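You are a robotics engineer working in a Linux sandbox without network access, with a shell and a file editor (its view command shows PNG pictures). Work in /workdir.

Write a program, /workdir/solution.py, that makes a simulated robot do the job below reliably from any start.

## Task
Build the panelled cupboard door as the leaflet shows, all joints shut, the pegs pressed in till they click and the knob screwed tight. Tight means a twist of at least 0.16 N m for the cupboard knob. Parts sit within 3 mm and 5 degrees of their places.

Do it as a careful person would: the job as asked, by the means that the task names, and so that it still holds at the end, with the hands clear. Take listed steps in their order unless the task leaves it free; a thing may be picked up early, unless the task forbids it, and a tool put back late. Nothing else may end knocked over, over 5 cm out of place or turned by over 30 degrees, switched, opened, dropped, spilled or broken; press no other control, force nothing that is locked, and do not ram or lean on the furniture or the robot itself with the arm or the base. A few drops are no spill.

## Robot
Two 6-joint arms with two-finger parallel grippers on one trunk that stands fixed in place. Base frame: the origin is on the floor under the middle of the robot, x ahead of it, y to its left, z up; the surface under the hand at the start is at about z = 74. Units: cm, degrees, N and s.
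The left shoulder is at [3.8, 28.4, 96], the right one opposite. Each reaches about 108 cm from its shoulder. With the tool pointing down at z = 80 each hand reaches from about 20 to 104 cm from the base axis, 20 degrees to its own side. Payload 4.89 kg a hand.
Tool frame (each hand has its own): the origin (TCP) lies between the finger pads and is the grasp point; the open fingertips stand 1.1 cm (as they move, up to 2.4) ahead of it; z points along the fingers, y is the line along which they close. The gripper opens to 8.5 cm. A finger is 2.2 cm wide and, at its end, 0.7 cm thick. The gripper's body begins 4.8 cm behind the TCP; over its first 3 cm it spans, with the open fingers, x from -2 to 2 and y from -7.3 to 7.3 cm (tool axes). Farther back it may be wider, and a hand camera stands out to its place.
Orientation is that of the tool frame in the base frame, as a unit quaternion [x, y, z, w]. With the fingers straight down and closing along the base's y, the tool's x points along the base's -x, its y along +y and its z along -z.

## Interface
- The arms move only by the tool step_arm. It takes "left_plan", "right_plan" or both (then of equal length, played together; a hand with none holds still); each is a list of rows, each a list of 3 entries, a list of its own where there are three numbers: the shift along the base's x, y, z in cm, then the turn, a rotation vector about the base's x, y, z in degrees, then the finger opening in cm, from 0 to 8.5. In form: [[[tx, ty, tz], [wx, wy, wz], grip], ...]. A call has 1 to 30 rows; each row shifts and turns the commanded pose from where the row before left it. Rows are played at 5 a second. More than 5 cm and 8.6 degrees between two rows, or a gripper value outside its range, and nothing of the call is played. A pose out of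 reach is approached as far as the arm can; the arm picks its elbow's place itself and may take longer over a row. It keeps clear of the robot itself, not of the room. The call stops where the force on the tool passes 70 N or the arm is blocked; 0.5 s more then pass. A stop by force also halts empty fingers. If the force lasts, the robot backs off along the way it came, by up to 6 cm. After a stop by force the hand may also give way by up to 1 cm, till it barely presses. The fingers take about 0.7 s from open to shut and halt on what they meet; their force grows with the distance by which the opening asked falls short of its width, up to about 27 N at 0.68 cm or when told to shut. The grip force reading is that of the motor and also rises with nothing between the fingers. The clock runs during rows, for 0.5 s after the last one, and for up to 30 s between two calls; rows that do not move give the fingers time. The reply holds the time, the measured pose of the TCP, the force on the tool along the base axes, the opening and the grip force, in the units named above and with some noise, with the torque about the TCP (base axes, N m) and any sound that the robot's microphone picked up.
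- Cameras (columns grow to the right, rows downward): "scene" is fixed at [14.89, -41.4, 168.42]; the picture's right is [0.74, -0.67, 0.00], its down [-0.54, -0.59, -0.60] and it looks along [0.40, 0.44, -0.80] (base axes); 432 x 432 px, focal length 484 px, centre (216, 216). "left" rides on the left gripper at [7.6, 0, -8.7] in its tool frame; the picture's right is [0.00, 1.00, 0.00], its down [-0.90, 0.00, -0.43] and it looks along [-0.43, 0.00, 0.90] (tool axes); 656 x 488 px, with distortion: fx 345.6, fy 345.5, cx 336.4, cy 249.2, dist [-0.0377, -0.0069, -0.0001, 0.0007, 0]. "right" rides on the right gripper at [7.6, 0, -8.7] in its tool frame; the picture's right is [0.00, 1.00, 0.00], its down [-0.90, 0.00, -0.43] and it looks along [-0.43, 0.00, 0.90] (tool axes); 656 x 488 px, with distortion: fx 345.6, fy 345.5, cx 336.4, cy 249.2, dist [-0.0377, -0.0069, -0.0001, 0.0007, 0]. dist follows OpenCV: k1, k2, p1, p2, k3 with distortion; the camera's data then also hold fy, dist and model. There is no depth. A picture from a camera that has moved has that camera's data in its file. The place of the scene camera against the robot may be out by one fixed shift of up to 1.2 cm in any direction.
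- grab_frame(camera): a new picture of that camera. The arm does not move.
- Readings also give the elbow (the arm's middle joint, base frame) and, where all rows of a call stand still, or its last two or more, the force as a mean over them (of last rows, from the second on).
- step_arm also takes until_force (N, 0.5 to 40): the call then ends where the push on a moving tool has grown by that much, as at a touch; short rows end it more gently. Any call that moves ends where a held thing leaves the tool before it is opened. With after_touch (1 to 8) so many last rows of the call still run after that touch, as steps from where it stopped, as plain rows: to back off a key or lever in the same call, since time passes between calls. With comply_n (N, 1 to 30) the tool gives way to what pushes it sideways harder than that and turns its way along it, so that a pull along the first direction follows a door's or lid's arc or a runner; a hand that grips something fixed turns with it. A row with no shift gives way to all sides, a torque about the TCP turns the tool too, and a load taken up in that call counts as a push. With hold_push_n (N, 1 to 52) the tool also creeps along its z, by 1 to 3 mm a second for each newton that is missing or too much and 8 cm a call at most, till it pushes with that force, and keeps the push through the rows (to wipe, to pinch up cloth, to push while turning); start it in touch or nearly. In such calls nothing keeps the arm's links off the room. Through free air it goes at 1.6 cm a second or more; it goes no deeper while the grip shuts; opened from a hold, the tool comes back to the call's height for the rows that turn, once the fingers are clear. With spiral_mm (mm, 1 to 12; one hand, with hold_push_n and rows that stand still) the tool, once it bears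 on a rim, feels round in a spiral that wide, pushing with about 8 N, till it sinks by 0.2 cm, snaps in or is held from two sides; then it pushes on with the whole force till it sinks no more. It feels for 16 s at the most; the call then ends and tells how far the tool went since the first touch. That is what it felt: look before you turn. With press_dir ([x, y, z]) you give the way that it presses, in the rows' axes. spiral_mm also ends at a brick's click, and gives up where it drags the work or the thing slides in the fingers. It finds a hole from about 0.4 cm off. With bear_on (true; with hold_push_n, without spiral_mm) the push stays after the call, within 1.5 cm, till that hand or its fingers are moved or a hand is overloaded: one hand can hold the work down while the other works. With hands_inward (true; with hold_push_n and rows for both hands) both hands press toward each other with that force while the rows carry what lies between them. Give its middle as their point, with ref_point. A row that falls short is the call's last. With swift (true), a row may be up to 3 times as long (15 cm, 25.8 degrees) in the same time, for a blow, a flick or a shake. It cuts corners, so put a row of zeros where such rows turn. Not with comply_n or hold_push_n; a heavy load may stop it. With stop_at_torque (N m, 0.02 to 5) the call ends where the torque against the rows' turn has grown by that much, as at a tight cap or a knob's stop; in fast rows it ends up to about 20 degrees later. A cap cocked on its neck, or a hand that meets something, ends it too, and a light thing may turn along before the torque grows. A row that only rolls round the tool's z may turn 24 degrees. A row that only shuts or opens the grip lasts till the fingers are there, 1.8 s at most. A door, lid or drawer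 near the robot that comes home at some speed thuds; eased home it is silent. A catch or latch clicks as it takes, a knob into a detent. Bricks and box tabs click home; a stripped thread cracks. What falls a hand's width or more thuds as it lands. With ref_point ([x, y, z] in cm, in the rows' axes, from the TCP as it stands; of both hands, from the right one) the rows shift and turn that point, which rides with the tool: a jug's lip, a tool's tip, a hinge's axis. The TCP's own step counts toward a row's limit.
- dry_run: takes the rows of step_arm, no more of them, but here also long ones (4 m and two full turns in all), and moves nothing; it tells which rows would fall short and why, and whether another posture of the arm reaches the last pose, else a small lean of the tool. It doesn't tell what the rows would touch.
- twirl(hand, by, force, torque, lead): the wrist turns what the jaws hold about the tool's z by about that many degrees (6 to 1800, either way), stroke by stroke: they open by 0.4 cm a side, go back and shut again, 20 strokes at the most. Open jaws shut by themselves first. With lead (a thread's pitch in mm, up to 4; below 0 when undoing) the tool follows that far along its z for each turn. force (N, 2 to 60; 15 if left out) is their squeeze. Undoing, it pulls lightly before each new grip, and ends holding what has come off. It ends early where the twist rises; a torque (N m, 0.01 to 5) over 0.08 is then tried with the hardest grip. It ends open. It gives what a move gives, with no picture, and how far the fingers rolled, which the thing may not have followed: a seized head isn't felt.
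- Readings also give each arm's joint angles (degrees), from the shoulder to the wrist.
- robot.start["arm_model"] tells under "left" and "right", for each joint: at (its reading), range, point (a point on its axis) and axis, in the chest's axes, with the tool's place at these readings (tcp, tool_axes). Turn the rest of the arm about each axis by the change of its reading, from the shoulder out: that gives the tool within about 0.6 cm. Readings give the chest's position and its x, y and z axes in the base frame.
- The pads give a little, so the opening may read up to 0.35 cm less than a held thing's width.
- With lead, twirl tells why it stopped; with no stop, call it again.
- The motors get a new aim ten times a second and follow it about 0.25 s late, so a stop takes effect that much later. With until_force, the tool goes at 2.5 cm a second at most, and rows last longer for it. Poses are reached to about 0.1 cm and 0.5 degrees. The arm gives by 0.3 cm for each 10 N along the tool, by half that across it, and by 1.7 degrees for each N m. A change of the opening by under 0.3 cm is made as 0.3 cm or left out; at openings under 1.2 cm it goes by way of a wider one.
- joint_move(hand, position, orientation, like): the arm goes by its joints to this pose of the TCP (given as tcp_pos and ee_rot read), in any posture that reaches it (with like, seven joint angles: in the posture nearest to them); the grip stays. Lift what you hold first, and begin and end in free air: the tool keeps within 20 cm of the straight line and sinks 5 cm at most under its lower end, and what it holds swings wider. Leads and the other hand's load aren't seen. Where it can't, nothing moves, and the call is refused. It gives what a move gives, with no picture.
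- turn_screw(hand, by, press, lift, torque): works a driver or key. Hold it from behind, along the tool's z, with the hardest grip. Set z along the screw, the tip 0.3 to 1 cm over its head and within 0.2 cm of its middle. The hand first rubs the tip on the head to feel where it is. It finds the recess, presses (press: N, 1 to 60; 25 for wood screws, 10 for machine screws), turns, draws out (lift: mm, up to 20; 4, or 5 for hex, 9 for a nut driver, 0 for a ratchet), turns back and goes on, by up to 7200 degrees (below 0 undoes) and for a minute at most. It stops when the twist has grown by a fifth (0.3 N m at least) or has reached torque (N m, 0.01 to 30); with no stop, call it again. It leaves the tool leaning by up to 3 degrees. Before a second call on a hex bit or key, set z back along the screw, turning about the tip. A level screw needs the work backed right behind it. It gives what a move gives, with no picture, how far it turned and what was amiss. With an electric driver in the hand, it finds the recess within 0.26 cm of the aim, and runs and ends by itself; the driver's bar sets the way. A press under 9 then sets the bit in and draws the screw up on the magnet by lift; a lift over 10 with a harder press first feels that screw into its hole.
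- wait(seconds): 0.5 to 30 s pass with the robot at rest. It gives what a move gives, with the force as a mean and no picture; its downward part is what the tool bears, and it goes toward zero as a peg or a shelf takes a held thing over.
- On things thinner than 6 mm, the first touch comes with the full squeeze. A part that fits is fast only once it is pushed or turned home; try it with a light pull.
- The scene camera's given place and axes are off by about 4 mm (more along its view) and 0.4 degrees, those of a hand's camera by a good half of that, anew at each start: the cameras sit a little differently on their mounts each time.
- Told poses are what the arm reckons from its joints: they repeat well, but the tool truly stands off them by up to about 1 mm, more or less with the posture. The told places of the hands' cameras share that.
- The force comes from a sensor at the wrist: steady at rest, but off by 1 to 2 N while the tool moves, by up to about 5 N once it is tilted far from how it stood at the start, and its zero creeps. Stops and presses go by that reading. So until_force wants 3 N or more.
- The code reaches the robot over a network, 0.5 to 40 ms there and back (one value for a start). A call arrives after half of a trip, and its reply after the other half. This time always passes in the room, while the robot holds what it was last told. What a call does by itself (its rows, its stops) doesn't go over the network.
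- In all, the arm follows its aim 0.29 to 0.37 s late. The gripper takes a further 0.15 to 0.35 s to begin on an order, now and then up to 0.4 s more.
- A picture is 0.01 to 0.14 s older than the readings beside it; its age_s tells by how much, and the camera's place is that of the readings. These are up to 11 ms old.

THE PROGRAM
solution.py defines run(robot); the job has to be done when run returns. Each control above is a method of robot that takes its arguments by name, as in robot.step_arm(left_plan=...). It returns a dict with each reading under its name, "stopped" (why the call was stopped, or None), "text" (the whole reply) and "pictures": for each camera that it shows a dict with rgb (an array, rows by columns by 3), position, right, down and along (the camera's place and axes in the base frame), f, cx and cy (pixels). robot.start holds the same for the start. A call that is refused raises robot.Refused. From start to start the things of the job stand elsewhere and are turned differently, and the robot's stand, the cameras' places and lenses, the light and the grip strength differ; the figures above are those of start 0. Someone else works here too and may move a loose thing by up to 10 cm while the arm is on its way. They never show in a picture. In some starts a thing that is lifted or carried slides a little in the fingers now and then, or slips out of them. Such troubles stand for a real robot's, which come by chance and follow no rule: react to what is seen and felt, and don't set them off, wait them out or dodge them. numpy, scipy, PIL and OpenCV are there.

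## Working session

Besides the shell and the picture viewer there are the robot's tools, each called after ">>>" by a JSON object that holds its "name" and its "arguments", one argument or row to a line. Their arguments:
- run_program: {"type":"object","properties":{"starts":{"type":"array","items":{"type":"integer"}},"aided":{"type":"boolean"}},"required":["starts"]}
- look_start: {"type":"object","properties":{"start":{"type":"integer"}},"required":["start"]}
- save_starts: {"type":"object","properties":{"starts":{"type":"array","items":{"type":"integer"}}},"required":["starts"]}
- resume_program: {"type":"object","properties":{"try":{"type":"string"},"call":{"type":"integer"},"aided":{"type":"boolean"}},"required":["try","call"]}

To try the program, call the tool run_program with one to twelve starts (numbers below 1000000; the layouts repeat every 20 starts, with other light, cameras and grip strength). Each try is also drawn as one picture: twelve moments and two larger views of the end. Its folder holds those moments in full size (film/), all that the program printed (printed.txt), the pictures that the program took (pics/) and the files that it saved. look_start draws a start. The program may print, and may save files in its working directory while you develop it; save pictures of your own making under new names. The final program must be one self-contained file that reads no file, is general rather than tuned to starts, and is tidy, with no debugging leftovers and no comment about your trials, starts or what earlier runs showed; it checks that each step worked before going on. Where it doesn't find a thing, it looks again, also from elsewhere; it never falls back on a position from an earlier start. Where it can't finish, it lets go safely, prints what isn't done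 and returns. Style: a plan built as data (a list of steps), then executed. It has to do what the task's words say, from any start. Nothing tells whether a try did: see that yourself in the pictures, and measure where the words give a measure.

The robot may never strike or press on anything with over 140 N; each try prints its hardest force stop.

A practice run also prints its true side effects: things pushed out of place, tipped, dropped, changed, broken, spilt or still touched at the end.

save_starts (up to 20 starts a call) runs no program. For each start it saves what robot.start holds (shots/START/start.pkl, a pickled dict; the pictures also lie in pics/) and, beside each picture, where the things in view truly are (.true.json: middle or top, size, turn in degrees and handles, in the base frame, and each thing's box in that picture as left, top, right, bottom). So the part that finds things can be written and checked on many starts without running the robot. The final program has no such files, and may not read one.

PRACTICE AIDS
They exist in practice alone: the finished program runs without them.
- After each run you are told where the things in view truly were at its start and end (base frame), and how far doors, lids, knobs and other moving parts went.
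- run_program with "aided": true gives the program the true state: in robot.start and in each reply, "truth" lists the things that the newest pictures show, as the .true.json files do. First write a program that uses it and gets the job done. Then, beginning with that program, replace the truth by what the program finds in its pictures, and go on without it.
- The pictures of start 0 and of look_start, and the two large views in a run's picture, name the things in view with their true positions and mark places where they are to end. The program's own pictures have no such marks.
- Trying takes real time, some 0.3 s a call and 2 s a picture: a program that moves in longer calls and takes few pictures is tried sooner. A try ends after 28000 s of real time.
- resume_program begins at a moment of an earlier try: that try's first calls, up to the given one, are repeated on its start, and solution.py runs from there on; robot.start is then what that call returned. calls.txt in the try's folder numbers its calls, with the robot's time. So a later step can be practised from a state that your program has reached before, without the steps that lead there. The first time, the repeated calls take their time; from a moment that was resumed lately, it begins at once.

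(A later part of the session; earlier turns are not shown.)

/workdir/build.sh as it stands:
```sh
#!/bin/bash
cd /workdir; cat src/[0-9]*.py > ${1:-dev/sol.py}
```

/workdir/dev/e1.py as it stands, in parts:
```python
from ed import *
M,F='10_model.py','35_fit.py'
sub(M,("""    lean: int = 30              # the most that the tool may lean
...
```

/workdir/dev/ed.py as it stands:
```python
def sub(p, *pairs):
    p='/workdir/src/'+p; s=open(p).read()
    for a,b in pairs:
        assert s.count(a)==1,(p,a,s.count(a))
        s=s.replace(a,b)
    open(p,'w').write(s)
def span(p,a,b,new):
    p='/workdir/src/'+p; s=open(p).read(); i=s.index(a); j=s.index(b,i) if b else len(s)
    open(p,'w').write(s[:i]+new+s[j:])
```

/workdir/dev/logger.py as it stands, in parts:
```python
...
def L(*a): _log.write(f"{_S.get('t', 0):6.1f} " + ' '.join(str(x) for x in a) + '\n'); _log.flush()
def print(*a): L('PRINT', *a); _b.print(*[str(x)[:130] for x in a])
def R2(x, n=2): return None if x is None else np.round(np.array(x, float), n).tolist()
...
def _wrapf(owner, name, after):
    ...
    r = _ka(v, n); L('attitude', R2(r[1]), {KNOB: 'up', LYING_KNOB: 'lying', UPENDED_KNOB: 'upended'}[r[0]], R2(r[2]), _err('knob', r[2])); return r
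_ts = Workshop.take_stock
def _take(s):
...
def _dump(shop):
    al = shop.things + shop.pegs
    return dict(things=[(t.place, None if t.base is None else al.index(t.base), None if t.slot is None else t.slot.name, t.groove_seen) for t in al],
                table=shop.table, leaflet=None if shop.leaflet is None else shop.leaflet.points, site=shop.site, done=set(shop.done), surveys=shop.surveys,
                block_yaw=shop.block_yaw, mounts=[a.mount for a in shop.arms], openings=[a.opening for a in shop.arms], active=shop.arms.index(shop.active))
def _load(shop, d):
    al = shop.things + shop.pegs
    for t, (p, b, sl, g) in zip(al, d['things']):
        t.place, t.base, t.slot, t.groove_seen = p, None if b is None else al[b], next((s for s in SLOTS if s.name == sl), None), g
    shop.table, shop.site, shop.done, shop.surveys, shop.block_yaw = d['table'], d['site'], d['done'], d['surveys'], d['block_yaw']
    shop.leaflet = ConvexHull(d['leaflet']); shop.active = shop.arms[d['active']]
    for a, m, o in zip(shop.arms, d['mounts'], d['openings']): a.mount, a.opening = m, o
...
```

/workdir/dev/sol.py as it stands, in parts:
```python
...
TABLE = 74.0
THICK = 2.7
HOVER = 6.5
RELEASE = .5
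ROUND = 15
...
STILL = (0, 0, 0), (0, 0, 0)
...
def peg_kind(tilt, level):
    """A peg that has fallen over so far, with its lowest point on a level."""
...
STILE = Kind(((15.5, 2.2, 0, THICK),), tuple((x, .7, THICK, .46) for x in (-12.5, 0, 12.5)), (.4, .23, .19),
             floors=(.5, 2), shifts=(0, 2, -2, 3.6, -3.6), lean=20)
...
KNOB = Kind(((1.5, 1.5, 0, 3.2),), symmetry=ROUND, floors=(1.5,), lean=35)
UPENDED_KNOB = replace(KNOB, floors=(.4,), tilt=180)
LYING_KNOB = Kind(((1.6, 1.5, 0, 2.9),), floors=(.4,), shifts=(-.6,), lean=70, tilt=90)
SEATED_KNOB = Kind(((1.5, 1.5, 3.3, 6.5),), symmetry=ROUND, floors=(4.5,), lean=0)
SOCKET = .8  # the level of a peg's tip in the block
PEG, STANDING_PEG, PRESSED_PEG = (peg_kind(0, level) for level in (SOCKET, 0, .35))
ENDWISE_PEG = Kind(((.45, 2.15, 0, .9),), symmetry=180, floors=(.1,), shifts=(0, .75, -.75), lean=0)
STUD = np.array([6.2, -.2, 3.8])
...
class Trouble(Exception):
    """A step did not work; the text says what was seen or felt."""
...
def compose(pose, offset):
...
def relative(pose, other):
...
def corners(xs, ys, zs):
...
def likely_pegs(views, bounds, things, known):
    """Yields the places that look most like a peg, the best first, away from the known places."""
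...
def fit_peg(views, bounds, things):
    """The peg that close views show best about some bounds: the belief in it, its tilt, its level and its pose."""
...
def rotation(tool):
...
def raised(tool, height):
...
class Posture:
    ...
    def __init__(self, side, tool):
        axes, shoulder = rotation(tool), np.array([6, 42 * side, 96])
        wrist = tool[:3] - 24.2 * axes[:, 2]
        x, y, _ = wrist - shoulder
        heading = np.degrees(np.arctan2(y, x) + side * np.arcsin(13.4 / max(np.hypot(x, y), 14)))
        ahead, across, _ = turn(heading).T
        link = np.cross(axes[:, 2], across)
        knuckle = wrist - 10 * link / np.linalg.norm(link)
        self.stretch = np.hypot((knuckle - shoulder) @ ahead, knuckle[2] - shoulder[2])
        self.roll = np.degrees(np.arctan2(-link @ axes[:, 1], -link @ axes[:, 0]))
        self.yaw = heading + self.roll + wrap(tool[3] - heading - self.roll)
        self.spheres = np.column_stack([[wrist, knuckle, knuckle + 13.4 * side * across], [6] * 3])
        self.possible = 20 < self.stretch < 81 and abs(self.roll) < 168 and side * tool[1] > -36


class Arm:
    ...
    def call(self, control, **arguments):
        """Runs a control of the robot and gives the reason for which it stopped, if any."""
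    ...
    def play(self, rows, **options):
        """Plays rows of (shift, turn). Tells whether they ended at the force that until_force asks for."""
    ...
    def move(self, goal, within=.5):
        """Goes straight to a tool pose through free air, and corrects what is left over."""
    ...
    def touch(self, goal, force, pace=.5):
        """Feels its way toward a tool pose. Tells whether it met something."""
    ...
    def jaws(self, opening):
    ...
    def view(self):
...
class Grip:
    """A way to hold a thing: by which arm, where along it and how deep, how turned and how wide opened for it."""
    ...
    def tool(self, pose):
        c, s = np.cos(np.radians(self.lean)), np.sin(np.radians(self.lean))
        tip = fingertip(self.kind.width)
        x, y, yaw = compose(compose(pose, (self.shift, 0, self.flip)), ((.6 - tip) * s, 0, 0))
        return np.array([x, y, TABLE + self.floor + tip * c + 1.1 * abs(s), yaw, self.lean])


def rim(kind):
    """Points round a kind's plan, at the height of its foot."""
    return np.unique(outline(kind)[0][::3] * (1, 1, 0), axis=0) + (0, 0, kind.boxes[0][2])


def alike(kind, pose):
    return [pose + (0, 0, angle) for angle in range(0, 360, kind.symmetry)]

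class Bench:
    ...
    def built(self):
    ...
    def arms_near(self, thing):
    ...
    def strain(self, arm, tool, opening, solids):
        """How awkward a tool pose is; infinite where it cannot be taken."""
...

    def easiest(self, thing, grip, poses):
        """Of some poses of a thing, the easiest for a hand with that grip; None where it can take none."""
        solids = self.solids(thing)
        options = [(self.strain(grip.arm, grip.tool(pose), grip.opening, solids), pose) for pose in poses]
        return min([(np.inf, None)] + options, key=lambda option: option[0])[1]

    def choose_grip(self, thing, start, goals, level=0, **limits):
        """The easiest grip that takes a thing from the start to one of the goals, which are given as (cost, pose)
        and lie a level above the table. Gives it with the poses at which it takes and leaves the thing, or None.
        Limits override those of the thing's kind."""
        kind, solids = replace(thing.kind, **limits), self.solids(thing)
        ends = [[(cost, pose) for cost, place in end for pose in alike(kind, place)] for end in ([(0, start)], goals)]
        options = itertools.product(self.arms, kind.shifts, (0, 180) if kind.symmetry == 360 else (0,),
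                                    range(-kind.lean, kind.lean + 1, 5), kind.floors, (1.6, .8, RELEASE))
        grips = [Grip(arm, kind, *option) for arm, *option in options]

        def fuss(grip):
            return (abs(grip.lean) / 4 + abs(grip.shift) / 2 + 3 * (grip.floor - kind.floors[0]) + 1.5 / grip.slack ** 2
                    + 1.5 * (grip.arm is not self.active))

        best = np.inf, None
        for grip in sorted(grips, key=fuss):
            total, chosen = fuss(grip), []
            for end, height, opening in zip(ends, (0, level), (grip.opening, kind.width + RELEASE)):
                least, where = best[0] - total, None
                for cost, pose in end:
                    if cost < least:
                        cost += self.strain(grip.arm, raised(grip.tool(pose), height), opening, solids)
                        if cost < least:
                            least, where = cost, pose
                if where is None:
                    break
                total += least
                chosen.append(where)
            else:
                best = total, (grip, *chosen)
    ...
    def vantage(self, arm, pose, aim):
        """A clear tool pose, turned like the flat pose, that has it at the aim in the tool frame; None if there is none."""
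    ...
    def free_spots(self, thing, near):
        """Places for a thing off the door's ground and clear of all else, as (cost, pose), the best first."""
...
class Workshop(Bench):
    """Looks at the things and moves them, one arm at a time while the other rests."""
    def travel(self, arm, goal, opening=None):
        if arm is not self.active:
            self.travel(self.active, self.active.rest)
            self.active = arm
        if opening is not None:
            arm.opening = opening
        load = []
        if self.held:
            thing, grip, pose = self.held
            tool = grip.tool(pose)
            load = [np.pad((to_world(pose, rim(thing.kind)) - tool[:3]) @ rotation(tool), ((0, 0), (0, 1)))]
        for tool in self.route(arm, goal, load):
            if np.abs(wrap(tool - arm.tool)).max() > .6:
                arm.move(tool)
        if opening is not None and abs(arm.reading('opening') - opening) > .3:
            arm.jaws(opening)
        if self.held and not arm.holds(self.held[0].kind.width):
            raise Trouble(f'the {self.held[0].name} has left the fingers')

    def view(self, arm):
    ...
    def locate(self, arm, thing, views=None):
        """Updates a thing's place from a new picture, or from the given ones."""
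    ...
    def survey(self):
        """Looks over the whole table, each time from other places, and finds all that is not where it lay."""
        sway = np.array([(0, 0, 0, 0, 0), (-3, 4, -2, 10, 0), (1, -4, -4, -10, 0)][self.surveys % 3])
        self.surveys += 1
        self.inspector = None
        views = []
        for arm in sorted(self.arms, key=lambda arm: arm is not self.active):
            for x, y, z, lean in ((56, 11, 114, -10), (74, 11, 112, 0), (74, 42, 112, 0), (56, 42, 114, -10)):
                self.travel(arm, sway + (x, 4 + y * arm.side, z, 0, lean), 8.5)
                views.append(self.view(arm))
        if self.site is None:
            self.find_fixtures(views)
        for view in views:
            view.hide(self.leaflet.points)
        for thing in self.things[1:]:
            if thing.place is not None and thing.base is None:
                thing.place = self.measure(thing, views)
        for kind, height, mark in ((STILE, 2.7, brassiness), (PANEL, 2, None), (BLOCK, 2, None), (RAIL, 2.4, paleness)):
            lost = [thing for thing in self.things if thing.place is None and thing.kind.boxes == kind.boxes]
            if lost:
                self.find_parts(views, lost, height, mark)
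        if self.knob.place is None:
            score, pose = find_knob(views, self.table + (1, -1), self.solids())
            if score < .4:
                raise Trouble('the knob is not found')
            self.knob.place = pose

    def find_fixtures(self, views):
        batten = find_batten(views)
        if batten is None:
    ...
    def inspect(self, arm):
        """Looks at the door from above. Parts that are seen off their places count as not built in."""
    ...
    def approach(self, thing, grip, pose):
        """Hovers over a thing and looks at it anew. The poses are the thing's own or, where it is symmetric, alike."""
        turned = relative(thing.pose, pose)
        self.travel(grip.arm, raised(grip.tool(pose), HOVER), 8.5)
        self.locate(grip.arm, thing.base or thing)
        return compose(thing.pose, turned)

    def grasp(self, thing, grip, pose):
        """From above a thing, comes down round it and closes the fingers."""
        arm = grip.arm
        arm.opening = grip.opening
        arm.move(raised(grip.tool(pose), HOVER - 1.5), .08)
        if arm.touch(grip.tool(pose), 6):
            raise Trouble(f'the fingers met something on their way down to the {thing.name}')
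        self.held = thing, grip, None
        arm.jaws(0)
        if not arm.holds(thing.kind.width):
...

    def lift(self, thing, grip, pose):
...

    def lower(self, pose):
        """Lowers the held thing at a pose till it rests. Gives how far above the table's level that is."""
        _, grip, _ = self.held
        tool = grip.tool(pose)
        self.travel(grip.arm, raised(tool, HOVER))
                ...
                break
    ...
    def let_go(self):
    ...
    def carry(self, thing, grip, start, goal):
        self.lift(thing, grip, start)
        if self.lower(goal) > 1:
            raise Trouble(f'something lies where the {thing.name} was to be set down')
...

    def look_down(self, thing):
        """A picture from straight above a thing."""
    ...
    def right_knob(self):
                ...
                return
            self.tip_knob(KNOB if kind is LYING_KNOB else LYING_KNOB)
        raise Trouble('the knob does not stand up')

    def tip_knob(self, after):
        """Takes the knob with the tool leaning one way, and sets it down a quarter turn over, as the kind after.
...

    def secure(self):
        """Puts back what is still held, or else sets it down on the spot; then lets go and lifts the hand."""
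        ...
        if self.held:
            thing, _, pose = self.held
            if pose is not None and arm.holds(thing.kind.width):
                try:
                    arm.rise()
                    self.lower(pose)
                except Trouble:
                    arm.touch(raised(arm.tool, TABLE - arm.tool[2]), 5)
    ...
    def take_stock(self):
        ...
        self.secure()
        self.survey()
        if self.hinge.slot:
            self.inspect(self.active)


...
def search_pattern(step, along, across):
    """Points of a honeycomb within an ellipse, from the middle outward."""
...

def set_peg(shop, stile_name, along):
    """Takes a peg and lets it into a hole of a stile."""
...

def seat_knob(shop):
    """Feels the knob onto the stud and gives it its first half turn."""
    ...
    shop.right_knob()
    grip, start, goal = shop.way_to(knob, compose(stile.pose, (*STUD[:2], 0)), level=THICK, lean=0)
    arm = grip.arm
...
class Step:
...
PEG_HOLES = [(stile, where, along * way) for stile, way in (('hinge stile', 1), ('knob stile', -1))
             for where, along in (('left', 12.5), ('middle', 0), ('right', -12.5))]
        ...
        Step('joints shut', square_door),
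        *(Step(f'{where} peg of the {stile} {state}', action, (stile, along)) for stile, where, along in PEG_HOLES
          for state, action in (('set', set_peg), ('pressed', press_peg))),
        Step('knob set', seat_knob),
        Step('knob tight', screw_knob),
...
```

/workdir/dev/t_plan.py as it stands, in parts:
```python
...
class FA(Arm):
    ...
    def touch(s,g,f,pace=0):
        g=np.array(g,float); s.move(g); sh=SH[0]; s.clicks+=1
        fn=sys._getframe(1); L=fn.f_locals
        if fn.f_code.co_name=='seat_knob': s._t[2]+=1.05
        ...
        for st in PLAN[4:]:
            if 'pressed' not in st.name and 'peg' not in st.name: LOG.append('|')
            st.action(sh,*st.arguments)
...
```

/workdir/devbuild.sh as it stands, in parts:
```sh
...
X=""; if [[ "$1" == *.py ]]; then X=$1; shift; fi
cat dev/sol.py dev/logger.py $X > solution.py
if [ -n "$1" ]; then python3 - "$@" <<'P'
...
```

```bash
cd /workdir/dev && grep -h -o -E "(FORCE|\}|g[0-9.]+) +[a-z][a-z ,'\[\]]+$" ../runs/*/log.txt | sed -E 's/^(FORCE|\}|g[0-9.]+) +//' | sort | uniq -c | sort -rn | head; cat > e2.py <<'E'
from ed import *
sub('10_model.py',
("""PEG, STANDING_PEG, PRESSED_PEG = (peg_kind(0, level) for level in (SOCKET, 0, .35))
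""","""PEG, PRESSED_PEG, STANDING_PEG, LYING_PEG = peg_kind(0, SOCKET), peg_kind(0, .35), peg_kind(0, 0), peg_kind(90, 0)
"""))
sub('40_arm.py',
("""        self.possible = 20 < self.stretch < 81 and abs(self.roll) < 168 and side * tool[1] > -36
""","""        self.possible = (20 < self.stretch < 81 and abs(self.roll) < 168 and side * tool[1] > -36
                         and -72 < tool[4] < 37 and knuckle[2] > TABLE + 8)
"""))
sub('50_bench.py',
("""        return np.array([x, y, TABLE + self.floor + tip * c + 1.1 * abs(s), yaw, self.lean])
""","""        return np.array([x, y, TABLE + self.floor + tip * c + 1.1 * abs(s), yaw, self.lean])

    def leaving(self, after):
        \"\"\"The same hold once the tool has tipped and raised the thing so that it rests as the kind after.\"\"\"
        lean = self.lean + (self.kind.tilt - after.tilt) * (1 if self.flip else -1)
        plain = replace(self, kind=after, shift=0, lean=lean, floor=0, slack=RELEASE)
        now, then = self.tool((0, 0, 0)), plain.tool((0, 0, 0))
        shift, _, floor = after.middle - then[:3] - rotation(then) @ rotation(now).T @ (self.kind.middle - now[:3])
        return replace(plain, shift=shift, floor=floor)
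"""))
span('50_bench.py','    def easiest(','        options = itertools.product(self.arms','''    def choose_grip(self, thing, start, goals, after=None, **limits):
        """The easiest grip that takes a thing from the start to one of the goals, given as (cost, pose), where it
        may rest as another kind. Gives it with the poses at which it takes and leaves the thing, or None.
        Limits override those of the thing's kind."""
        kind, solids = replace(thing.kind, **limits), self.solids(thing)
        after = after or kind
        ends = [(0, pose) for pose in alike(kind, start)], [(cost, pose) for cost, goal in goals for pose in alike(after, goal)]
''')
sub('50_bench.py',
("""            for end, height, opening in zip(ends, (0, level), (grip.opening, kind.width + RELEASE)):
""","""            for end, hold in zip(ends, (grip, grip.leaving(after))):
"""),
("""self.strain(grip.arm, raised(grip.tool(pose), height), opening, solids)""","""self.strain(hold.arm, hold.tool(pose), hold.opening, solids)"""))
sub('60_handling.py',
("""            self.knob.place = pose

""","""            self.knob.place = pose
        return views

"""),
('''        """Looks over the whole table, each time from other places, and finds all that is not where it lay."""''',
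 '''        """Looks over the whole table, each time from other places, and finds the parts that are not where they lay."""'''),
('''        """Hovers over a thing and looks at it anew. The poses are the thing's own or, where it is symmetric, alike."""
        turned = relative(thing.pose, pose)
        self.travel(grip.arm, raised(grip.tool(pose), HOVER), 8.5)
        self.locate(grip.arm, thing.base or thing)
''','''        """Hovers over a thing and looks at it anew, unless it has fallen and was just examined. The poses are the
        thing's own or, where it is symmetric, alike."""
        turned = relative(thing.pose, pose)
        self.travel(grip.arm, raised(grip.tool(pose), HOVER), 8.5)
        if not thing.kind.tilt and (thing.base or thing) in self.things:
            self.locate(grip.arm, thing.base or thing)
'''),
("""        if arm.touch(grip.tool(pose), 6):
""","""        if arm.touch(grip.tool(pose), 6) and arm.tool[2] - grip.tool(pose)[2] > .3:
"""),
('''    def lower(self, pose):
        """Lowers the held thing at a pose till it rests. Gives how far above the table's level that is."""
        _, grip, _ = self.held
''','''    def lower(self, grip, pose):
        """Lowers the held thing at a pose till it rests. Gives how far above its level that is."""
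'''),
("if self.lower(goal) > 1:","if self.lower(grip, goal) > 1:"),
("""            self.tip_knob(KNOB if kind is LYING_KNOB else LYING_KNOB)
""","""            if not self.tip(knob, KNOB if kind is LYING_KNOB else replace(LYING_KNOB, symmetry=ROUND), kind):
                break
"""),
("""            thing, _, pose = self.held
            if pose is not None""","""            thing, grip, pose = self.held
            if pose is not None"""),
("self.lower(pose)\n                except","self.lower(grip, pose)\n                except"),
("""        self.survey()
        if self.hinge.slot:
            self.inspect(self.active)
""","""        views = self.survey()
        if self.hinge.slot:
            self.inspect(self.active)
        if self.knob_stile.slot:
            self.find_pegs(views)
"""),
("""    def look_down(self, thing):""",'''    def tip(self, thing, *kinds):
        """Sets a fallen thing down on a free and handy spot, as the first of the kinds that one grip can make of it.
        Tells whether there was such a grip."""
        spots = [(np.linalg.norm((spot - thing.pose)[:2]) / 8, spot * (1, 1, 0))
                 for near in corners((50, 65), (-40, -25, 25, 40), (0,)) for _, spot in self.free_spots(thing, near)[:1]]
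        for after in kinds:
            if choice := self.choose_grip(thing, thing.pose, spots, after):
                grip, start, goal = choice
                self.lift(thing, grip, start)
                self.lower(grip.leaving(after), goal)
                thing.kind, thing.place = after, goal
                self.let_go()
                return True
        return False

    def look_down(self, thing):'''))
span('60_handling.py','    def tip_knob(','    def secure(','''    def examine(self, peg, reach):
        """Looks from three sides whether a peg is within reach of its place, and notes where and how it rests."""
        near, views = peg.pose[:2], []
        for yaw in (-80, 0, 80):
            for arm in self.arms_near(peg):
                if (tool := self.vantage(arm, np.append(near, yaw), (0, 0, 9))) is not None:
                    self.travel(arm, tool, 8.5)
                    views.append(self.view(arm))
                    break
        if len(views) > 1:
            belief, tilt, level, pose = fit_peg(views, near[:, None] + (-reach, reach), self.solids(*self.pegs))
            others = [other.pose for other in self.pegs if other is not peg and other.place is not None]
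            if belief > .58 and all(np.linalg.norm((pose - other)[:2]) > .8 for other in others):
                if tilt or peg.base is None or np.linalg.norm(pose[:2] - near) > .4:
                    peg.kind, peg.base, peg.place = peg_kind(tilt, level), None, pose
                return True
        peg.base = peg.place = None
        return False

    def find_pegs(self, views):
        """Looks whether the loose pegs are where they were, and searches the likeliest places for those that are not."""
        for peg in self.pegs:
            if peg.place is not None and peg.kind is not PRESSED_PEG:
                self.examine(peg, .4 if peg.base else 1.5)
        known = [peg.pose for peg in self.pegs if peg.place is not None]
        places = itertools.islice(likely_pegs(views, self.table, self.solids(*self.pegs), known), 8)
        for peg in self.pegs:
            while peg.place is None and (place := next(places, None)) is not None:
                peg.place = place
                self.examine(peg, 1.5)

    def right_peg(self, peg):
        """Stands a fallen peg on its tip, if a hand can get at it; one that lies close by a side is taken by its ends."""
        for _ in range(4):
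            if peg.place is None or not peg.kind.tilt:
                return
            if not self.tip(peg, STANDING_PEG, LYING_PEG):
                kind, place = peg.kind, peg.place
                peg.kind, peg.place = ENDWISE_PEG, place + (0, 0, 90)
                if kind.boxes != LYING_PEG.boxes or not self.tip(peg, ENDWISE_PEG):
                    peg.kind, peg.place = kind, place
                    return
            if not self.examine(peg, 2.5):
                raise Trouble('the peg is not seen where it was set down')

''')
span('70_steps.py','def set_peg(','def seat_knob(','''def peg_joint(shop, stile_name, along):
    """Sets a peg into a hole of a stile, unless one stands there, and presses it in."""
    stile = next(thing for thing in shop.built() if thing.name == stile_name)
    standing = [peg for peg in shop.pegs if peg.base is stile and peg.place[0] == along]
    peg = standing[0] if standing else set_peg(shop, stile, np.array([along, .7, 0]))
    if peg.kind is not PRESSED_PEG:
        press_peg(shop, peg)


def set_peg(shop, stile, spot):
    """Takes a peg, a dropped one first, and feels it into a hole. Gives the peg."""
    for peg in shop.pegs:
        shop.right_peg(peg)
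    hole = compose(stile.pose, spot)
    spare = [peg for peg in shop.pegs if peg.place is not None and peg.base not in shop.built() and not peg.kind.tilt]
    for peg in sorted(spare, key=lambda peg: (peg.base is shop.block, np.linalg.norm((peg.pose - hole)[:2]))):
        if choice := shop.choose_grip(peg, peg.pose, [(0, hole)], PEG):
            break
    else:
        raise Trouble('no peg can be brought to the hole')
    grip, start, goal = choice
    arm, put, turned = grip.arm, grip.leaving(PEG), spot + relative(hole, goal)
    shop.lift(peg, grip, start)
    shop.travel(arm, raised(put.tool(goal), HOVER))
    shop.locate(arm, stile)
    arm.clicks = 0
    for offset in search_pattern(.3, .95, .55):
        tool = put.tool(compose(compose(stile.pose, turned), (*offset, 0)))
        arm.move(raised(tool, 3), .08)
        arm.touch(raised(tool, -.7), 6, .3)
        if arm.tool[2] - tool[2] < .6:
            break
        arm.move(raised(arm.tool, tool[2] + 3 - arm.tool[2]))
    else:
        raise Trouble('the peg does not go into the hole')
    peg.kind, peg.base, peg.place = PRESSED_PEG if arm.clicks else PEG, stile, spot
    shop.let_go()
    return peg


def press_peg(shop, peg):
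    """Presses a peg that stands in its hole with the shut fingers till it clicks."""
    choice = shop.choose_grip(peg, peg.pose, [(0, peg.pose)], boxes=((0, 0, 0, 0),), floors=(4.75,))
    if choice is None:
        raise Trouble('no hand can press the peg')
    grip, pose, _ = choice
    arm, tool = grip.arm, grip.tool(pose)
    shop.travel(arm, raised(tool, 3), 0)
    arm.clicks = 0
    arm.move(raised(tool, 2), .1)
    if not arm.touch(raised(tool, -.8), 5, .3):
        raise Trouble('no peg is felt standing in the hole')
    if not arm.clicks:
        arm.touch(raised(tool, -3.5), 30, .2)
    if not arm.clicks:
        arm.play([STILL] * 25, hold_push_n=52, press_dir=[0, 0, -1])
    if not arm.clicks:
        raise Trouble('the peg does not click')
    peg.kind = PRESSED_PEG
    arm.move(raised(tool, 3))


''')
sub('70_steps.py',("level=THICK, lean=0","after=SEATED_KNOB, lean=0"))
sub('80_run.py',
("""        *(Step(f'{where} peg of the {stile} {state}', action, (stile, along)) for stile, where, along in PEG_HOLES
          for state, action in (('set', set_peg), ('pressed', press_peg))),
""","""        *(Step(f'{where} peg of the {stile}', peg_joint, (stile, along)) for stile, where, along in PEG_HOLES),
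"""))
E
python3 e2.py && cd .. && ./build.sh && python3 -m pyflakes dev/sol.py; grep -h press_peg runs/022_start*/log.txt | grep -B1 hold_push | cut -c1-200 | head -20; grep -h -E "thud|tick|crack|knock|clat" runs/*/log.txt | cut -c1-200 | head -5
```

```text
 752.2   #435 press_peg l p[88.54, 2.88, 79.21] y-15.1 l10.7 F[-5.7, 5.2, 22.0] g0.0 {'until_force': 30}  
 757.9   #436 press_peg l p[88.54, 2.88, 79.19] y-15.1 l10.7 F[-13.5, 8.3, 52.1] g0.0 {'hold_push_n': 52, 'press_dir': [0, 0, -1]}  
--
 802.8   #462 press_peg l p[88.41, 2.77, 79.25] y-15.4 l15.2 F[-6.0, 3.4, 22.4] g0.0 {'until_force': 30}  
 808.5   #463 press_peg l p[88.4, 2.77, 79.24] y-15.4 l15.6 F[-13.3, 6.4, 51.5] g0.0 {'hold_push_n': 52, 'press_dir': [0, 0, -1]}  
--
 853.3   #489 press_peg l p[88.42, 2.74, 79.23] y-15.2 l15.2 F[-6.1, 2.5, 23.0] g0.0 {'until_force': 30}  
 858.9   #490 press_peg l p[88.41, 2.74, 79.22] y-15.2 l15.5 F[-13.0, 5.8, 51.9] g0.0 {'hold_push_n': 52, 'press_dir': [0, 0, -1]}  
--
 904.3   #516 press_peg l p[88.43, 2.75, 79.23] y-15.7 l15.2 F[-5.3, 2.6, 20.8] g0.0 {'until_force': 30}  
 909.9   #517 press_peg l p[88.42, 2.75, 79.22] y-15.5 l15.6 F[-13.7, 6.1, 52.8] g0.0 {'hold_push_n': 52, 'press_dir': [0, 0, -1]}  
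--
 955.0   #543 press_peg l p[88.41, 2.7, 79.27] y-15.1 l15.1 F[-5.4, 2.4, 20.9] g0.0 {'until_force': 30}  
 960.7   #544 press_peg l p[88.4, 2.7, 79.26] y-15.1 l15.4 F[-13.3, 5.6, 51.2] g0.0 {'hold_push_n': 52, 'press_dir': [0, 0, -1]}  
--
1005.5   #570 press_peg l p[88.39, 2.71, 79.25] y-15.2 l14.9 F[-5.4, 2.9, 22.1] g0.0 {'until_force': 30}  
1011.2   #571 press_peg l p[88.38, 2.71, 79.24] y-15.1 l15.2 F[-13.0, 5.9, 51.3] g0.0 {'hold_push_n': 52, 'press_dir': [0, 0, -1]}  
 225.2   #132 exp r p[54.27, -32.09, 87.89] y-9.4 l0.3 F[1.1, 0.5, 0.8] g2.48   thud
 198.6   #120 exp r p[58.67, -21.4, 87.86] y4.5 l-0.3 F[0.1, 0.4, 0.6] g2.47   thud
python3.13: No module named pyflakes
```

```bash
cd /workdir/dev && cat > e2.py <<'E'
from ed import *
sub('70_steps.py',("""    if not arm.clicks:
        arm.touch(raised(tool, -3.5), 30, .2)
""","""    arm.touch(raised(tool, -3.5), 25, .2)
"""))
s=open('logger.py').read()
s=s.replace("""_ts = Workshop.take_stock""","""_fp = fit_peg
def fit_peg(v, b, t):
    r = _fp(v, b, t); T = [u for u in _S.get('truth') or [] if u['name'] == 'joint peg']
    u = min(T, key=lambda u: np.hypot(*(r[3][:2] - u['centre'][:2]))) if T else None
    L('fitpeg', len(v), R2(b.mean(1), 1), 'belief', R2(r[0]), 'tilt', R2(r[1], 0), 'level', R2(r[2]), R2(r[3], 1), u and f"err {R2(r[3][:2] - u['centre'][:2])} z {u['centre'][2]} tilt {u['tilt']}"); return r
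_wrapf(Workshop, 'tip', lambda r, s, t, *k: L('tipped', t.name, r, t.kind.tilt, R2(t.pose)))
_ts = Workshop.take_stock""")
s=s.replace("table=shop.table,","kinds=[(t.kind.tilt, t.kind.boxes[0][2]) for t in shop.pegs], table=shop.table,")
s=s.replace("    shop.leaflet = ConvexHull","""    for t, (a, b) in zip(shop.pegs, d.get('kinds', ())): t.kind = {(0, SOCKET): PEG, (0, .35): PRESSED_PEG}.get((a, b)) or peg_kind(a, b)
    if shop.knob.base: shop.knob.kind = SEATED_KNOB
    shop.leaflet = ConvexHull""")
open('logger.py','w').write(s)
s=open('t_plan.py').read()
s=s.replace("s.clicks+=1\n","s.clicks+=sys._getframe(1).f_code.co_name=='press_peg'\n").replace("""+=1.05
        return False""","""+=1.05
        return fn.f_code.co_name=='press_peg'""")
s=s.replace("if 'pressed' not in st.name and 'peg' not in st.name","if 'peg' not in st.name")
open('t_plan.py','w').write(s)
E
python3 e2.py; cd ..; ./build.sh; cat > dev/exp_slip.py <<'E'

_tv = Workshop.travel
def _slipping(s, arm, goal, opening=None):
    rng = _S.setdefault('rng', np.random.default_rng(int(abs(s.arms[0].robot.start['left_tcp_pos'][1]) * 1000) + 7))
    if s.held and s.held[0] in s.pegs and _sys._getframe(1).f_code.co_name == 'set_peg' and s.held[0].base is s.block and _S.get('drops', 0) < 3 and rng.random() < .7:
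        _S['drops'] = _S.get('drops', 0) + 1
        rows = arm.rows(goal, 3)[:26] + [STILL] * 3
        at = rng.integers(-1, len(rows))
        plan = [[list(map(float, a)), list(map(float, b)), 2.5 if i >= at - 2 else 0.] for i, (a, b) in enumerate(rows)]
        L('DROP', at, len(rows))
        arm.call('step_arm', **{arm.name + '_plan': plan}); arm.jaws(0)
    return _tv(s, arm, goal, opening)
Workshop.travel = _slipping
E
cd dev; export OMP_NUM_THREADS=1; python3 - <<'E'
from common import *
import sol
class A: side=1
for k,a,sh,fl,le in ((LYING_KNOB,KNOB,-.6,0,20),(LYING_KNOB,KNOB,-.6,180,-70),(UPENDED_KNOB,LYING_KNOB,0,0,20),(LYING_PEG,STANDING_PEG,-1.2,0,20),(peg_kind(20,.8),STANDING_PEG,-.41,0,0),(STANDING_PEG,PEG,0,0,10),(KNOB,SEATED_KNOB,0,0,0),(STILE,STILE,2,180,10)):
    g=Grip(A,k,sh,fl,le,k.floors[0],1.6).leaving(a); print(k.tilt,a.tilt,k.floors[0],'->',round(g.shift,2),round(g.floor,2),g.lean,g.tool((0,0,0)).round(2))
E
(python3 t_plan.py 0 3 5 8 12 &  python3 t_plan.py 13 15 16 17 19; wait)
```

```text
90 0 0.4 -> -0.11 0.96 -70 [  1.53   0.    76.8    0.   -70.  ]
90 0 0.4 -> 0.19 1.26 20 [   0.79    0.     77.84 -180.     20.  ]
180 90 0.4 -> -0.26 0.21 -70 [  1.38   0.    76.05   0.   -70.  ]
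90 0 0.1000000000000002 -> 0.59 2.11 -70 [  2.3    0.    77.97   0.   -70.  ]
20 0 3.371372090454519 -> -0.04 2.29 -20 [  0.58   0.    78.94   0.   -20.  ]
0 0 2.7 -> 0.0 3.5 10 [-0.32  0.   80.08  0.   10.  ]
0 0 1.5 -> 0.0 4.8 0 [ 0.    0.   81.14  0.    0.  ]
0 0 0.5 -> 2.0 0.5 10 [   2.27    0.     76.84 -180.     10.  ]Traceback (most recent call last):
  File "/workdir/dev/t_plan.py", line 58, in <module>
    sh=make(s); LOG.clear(); t0=time.time(); sh.choose_site()
  File "/workdir/dev/t_plan.py", line 52, in make
    for n,p in mytruth(s):
               ~~~~~~~^^^
  File "/workdir/dev/common.py", line 15, in mytruth
    for t in truth(s):
             ~~~~~^^^
  File "/workdir/dev/layouts.py", line 5, in truth
    for t in json.load(open(f'shots/{s}/pics/000_{c}.true.json'))['things']:
                       ~~~~^^^^^^^^^^^^^^^^^^^^^^^^^^^^^^^^^^^^^
FileNotFoundError: [Errno 2] No such file or directory: 'shots/0/pics/000_scene.true.json'
Traceback (most recent call last):
  File "/workdir/dev/t_plan.py", line 58, in <module>
    sh=make(s); LOG.clear(); t0=time.time(); sh.choose_site()
  File "/workdir/dev/t_plan.py", line 52, in make
    for n,p in mytruth(s):
               ~~~~~~~^^^
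  File "/workdir/dev/common.py", line 15, in mytruth
    for t in truth(s):
             ~~~~~^^^
  File "/workdir/dev/layouts.py", line 5, in truth
    for t in json.load(open(f'shots/{s}/pics/000_{c}.true.json'))['things']:
                       ~~~~^^^^^^^^^^^^^^^^^^^^^^^^^^^^^^^^^^^^^
FileNotFoundError: [Errno 2] No such file or directory: 'shots/13/pics/000_scene.true.json'
```

```bash
cd /workdir; export OMP_NUM_THREADS=1; (python3 dev/t_plan.py 0 3 5 8 12 &  python3 dev/t_plan.py 13 15 16 17 19; wait); ./devbuild.sh dev/exp_slip.py; python3 -c "import solution"; rm -f log.txt
```

```text
13 bx83 u-2.5 | Rh | L <park dark rail 8> L L | R <park panel 6> R <park knob 19> R R | R R | R R | L R | R Rs-3.6h | Rl5 R R R R R | R | | 8s
0 bx82 u-0.0 | L Lh | L L | groove1 L L | L L | L L | L L | R Rs3.6h | Ll5 L R R R R | !route 0.2 R | | 8s
3 bx82 u4.2 | Lh | L <park end rail 5> L L | R <park panel 10> R R | L L | L L | R R | R Rs3.6h | Rl10 R R R R R | R | | 8s
15 bx87 u-1.5 | L Lh | L L | L R | L L | L L | L L | R Rs3.6h | Ll15 Rl10 R R R R | !route 0.8 Rl-35 <relay knob 35> R | | 10s
5 bx73 u0.0 | L <park panel 43> Lh | L L | L R | L L | R R | L R | R Rs-3.6h | R R R R R R | R | | 7s
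16 bx87 u-2.2 | R <park panel 33> Rs-2h | L L | R <park knob stile 18> L R | L L | L L | R R | R Rs3.6h | Rl15 Rl5 R R R R | R | | 8s
8 bx78 u-0.0 | L Lh | L L | L R | L L | R L | R <park knob 10> L L | R Rs3.6h | Rl5 R R R R R | R | | 8s
17 bx82 u-1.6 | Lh | L L | R <park panel 15> L R | L L | L L | L L | R Rs3.6h | Rl10 R R R R R | R | | 8s
12 bx92 u1.4 | Ll15s3.6h | L <park panel 30> L L | R <park knob 15> L R | L L | L L | R R | R Rs3.6h | Ll15 Rl15 Rl5 Rl5 R R | R | | 9s
19 bx93 u0.1 | R <park end rail 37> Rl15s-2h | L <park dark rail 23> L Ls-2 | Ls-2 <park panel 58> R R | L R | L L | L R | R Rs-3.6h | Rl15 Rl5 R R R R | Rl-30 <relay knob 32> R | | 9s
```

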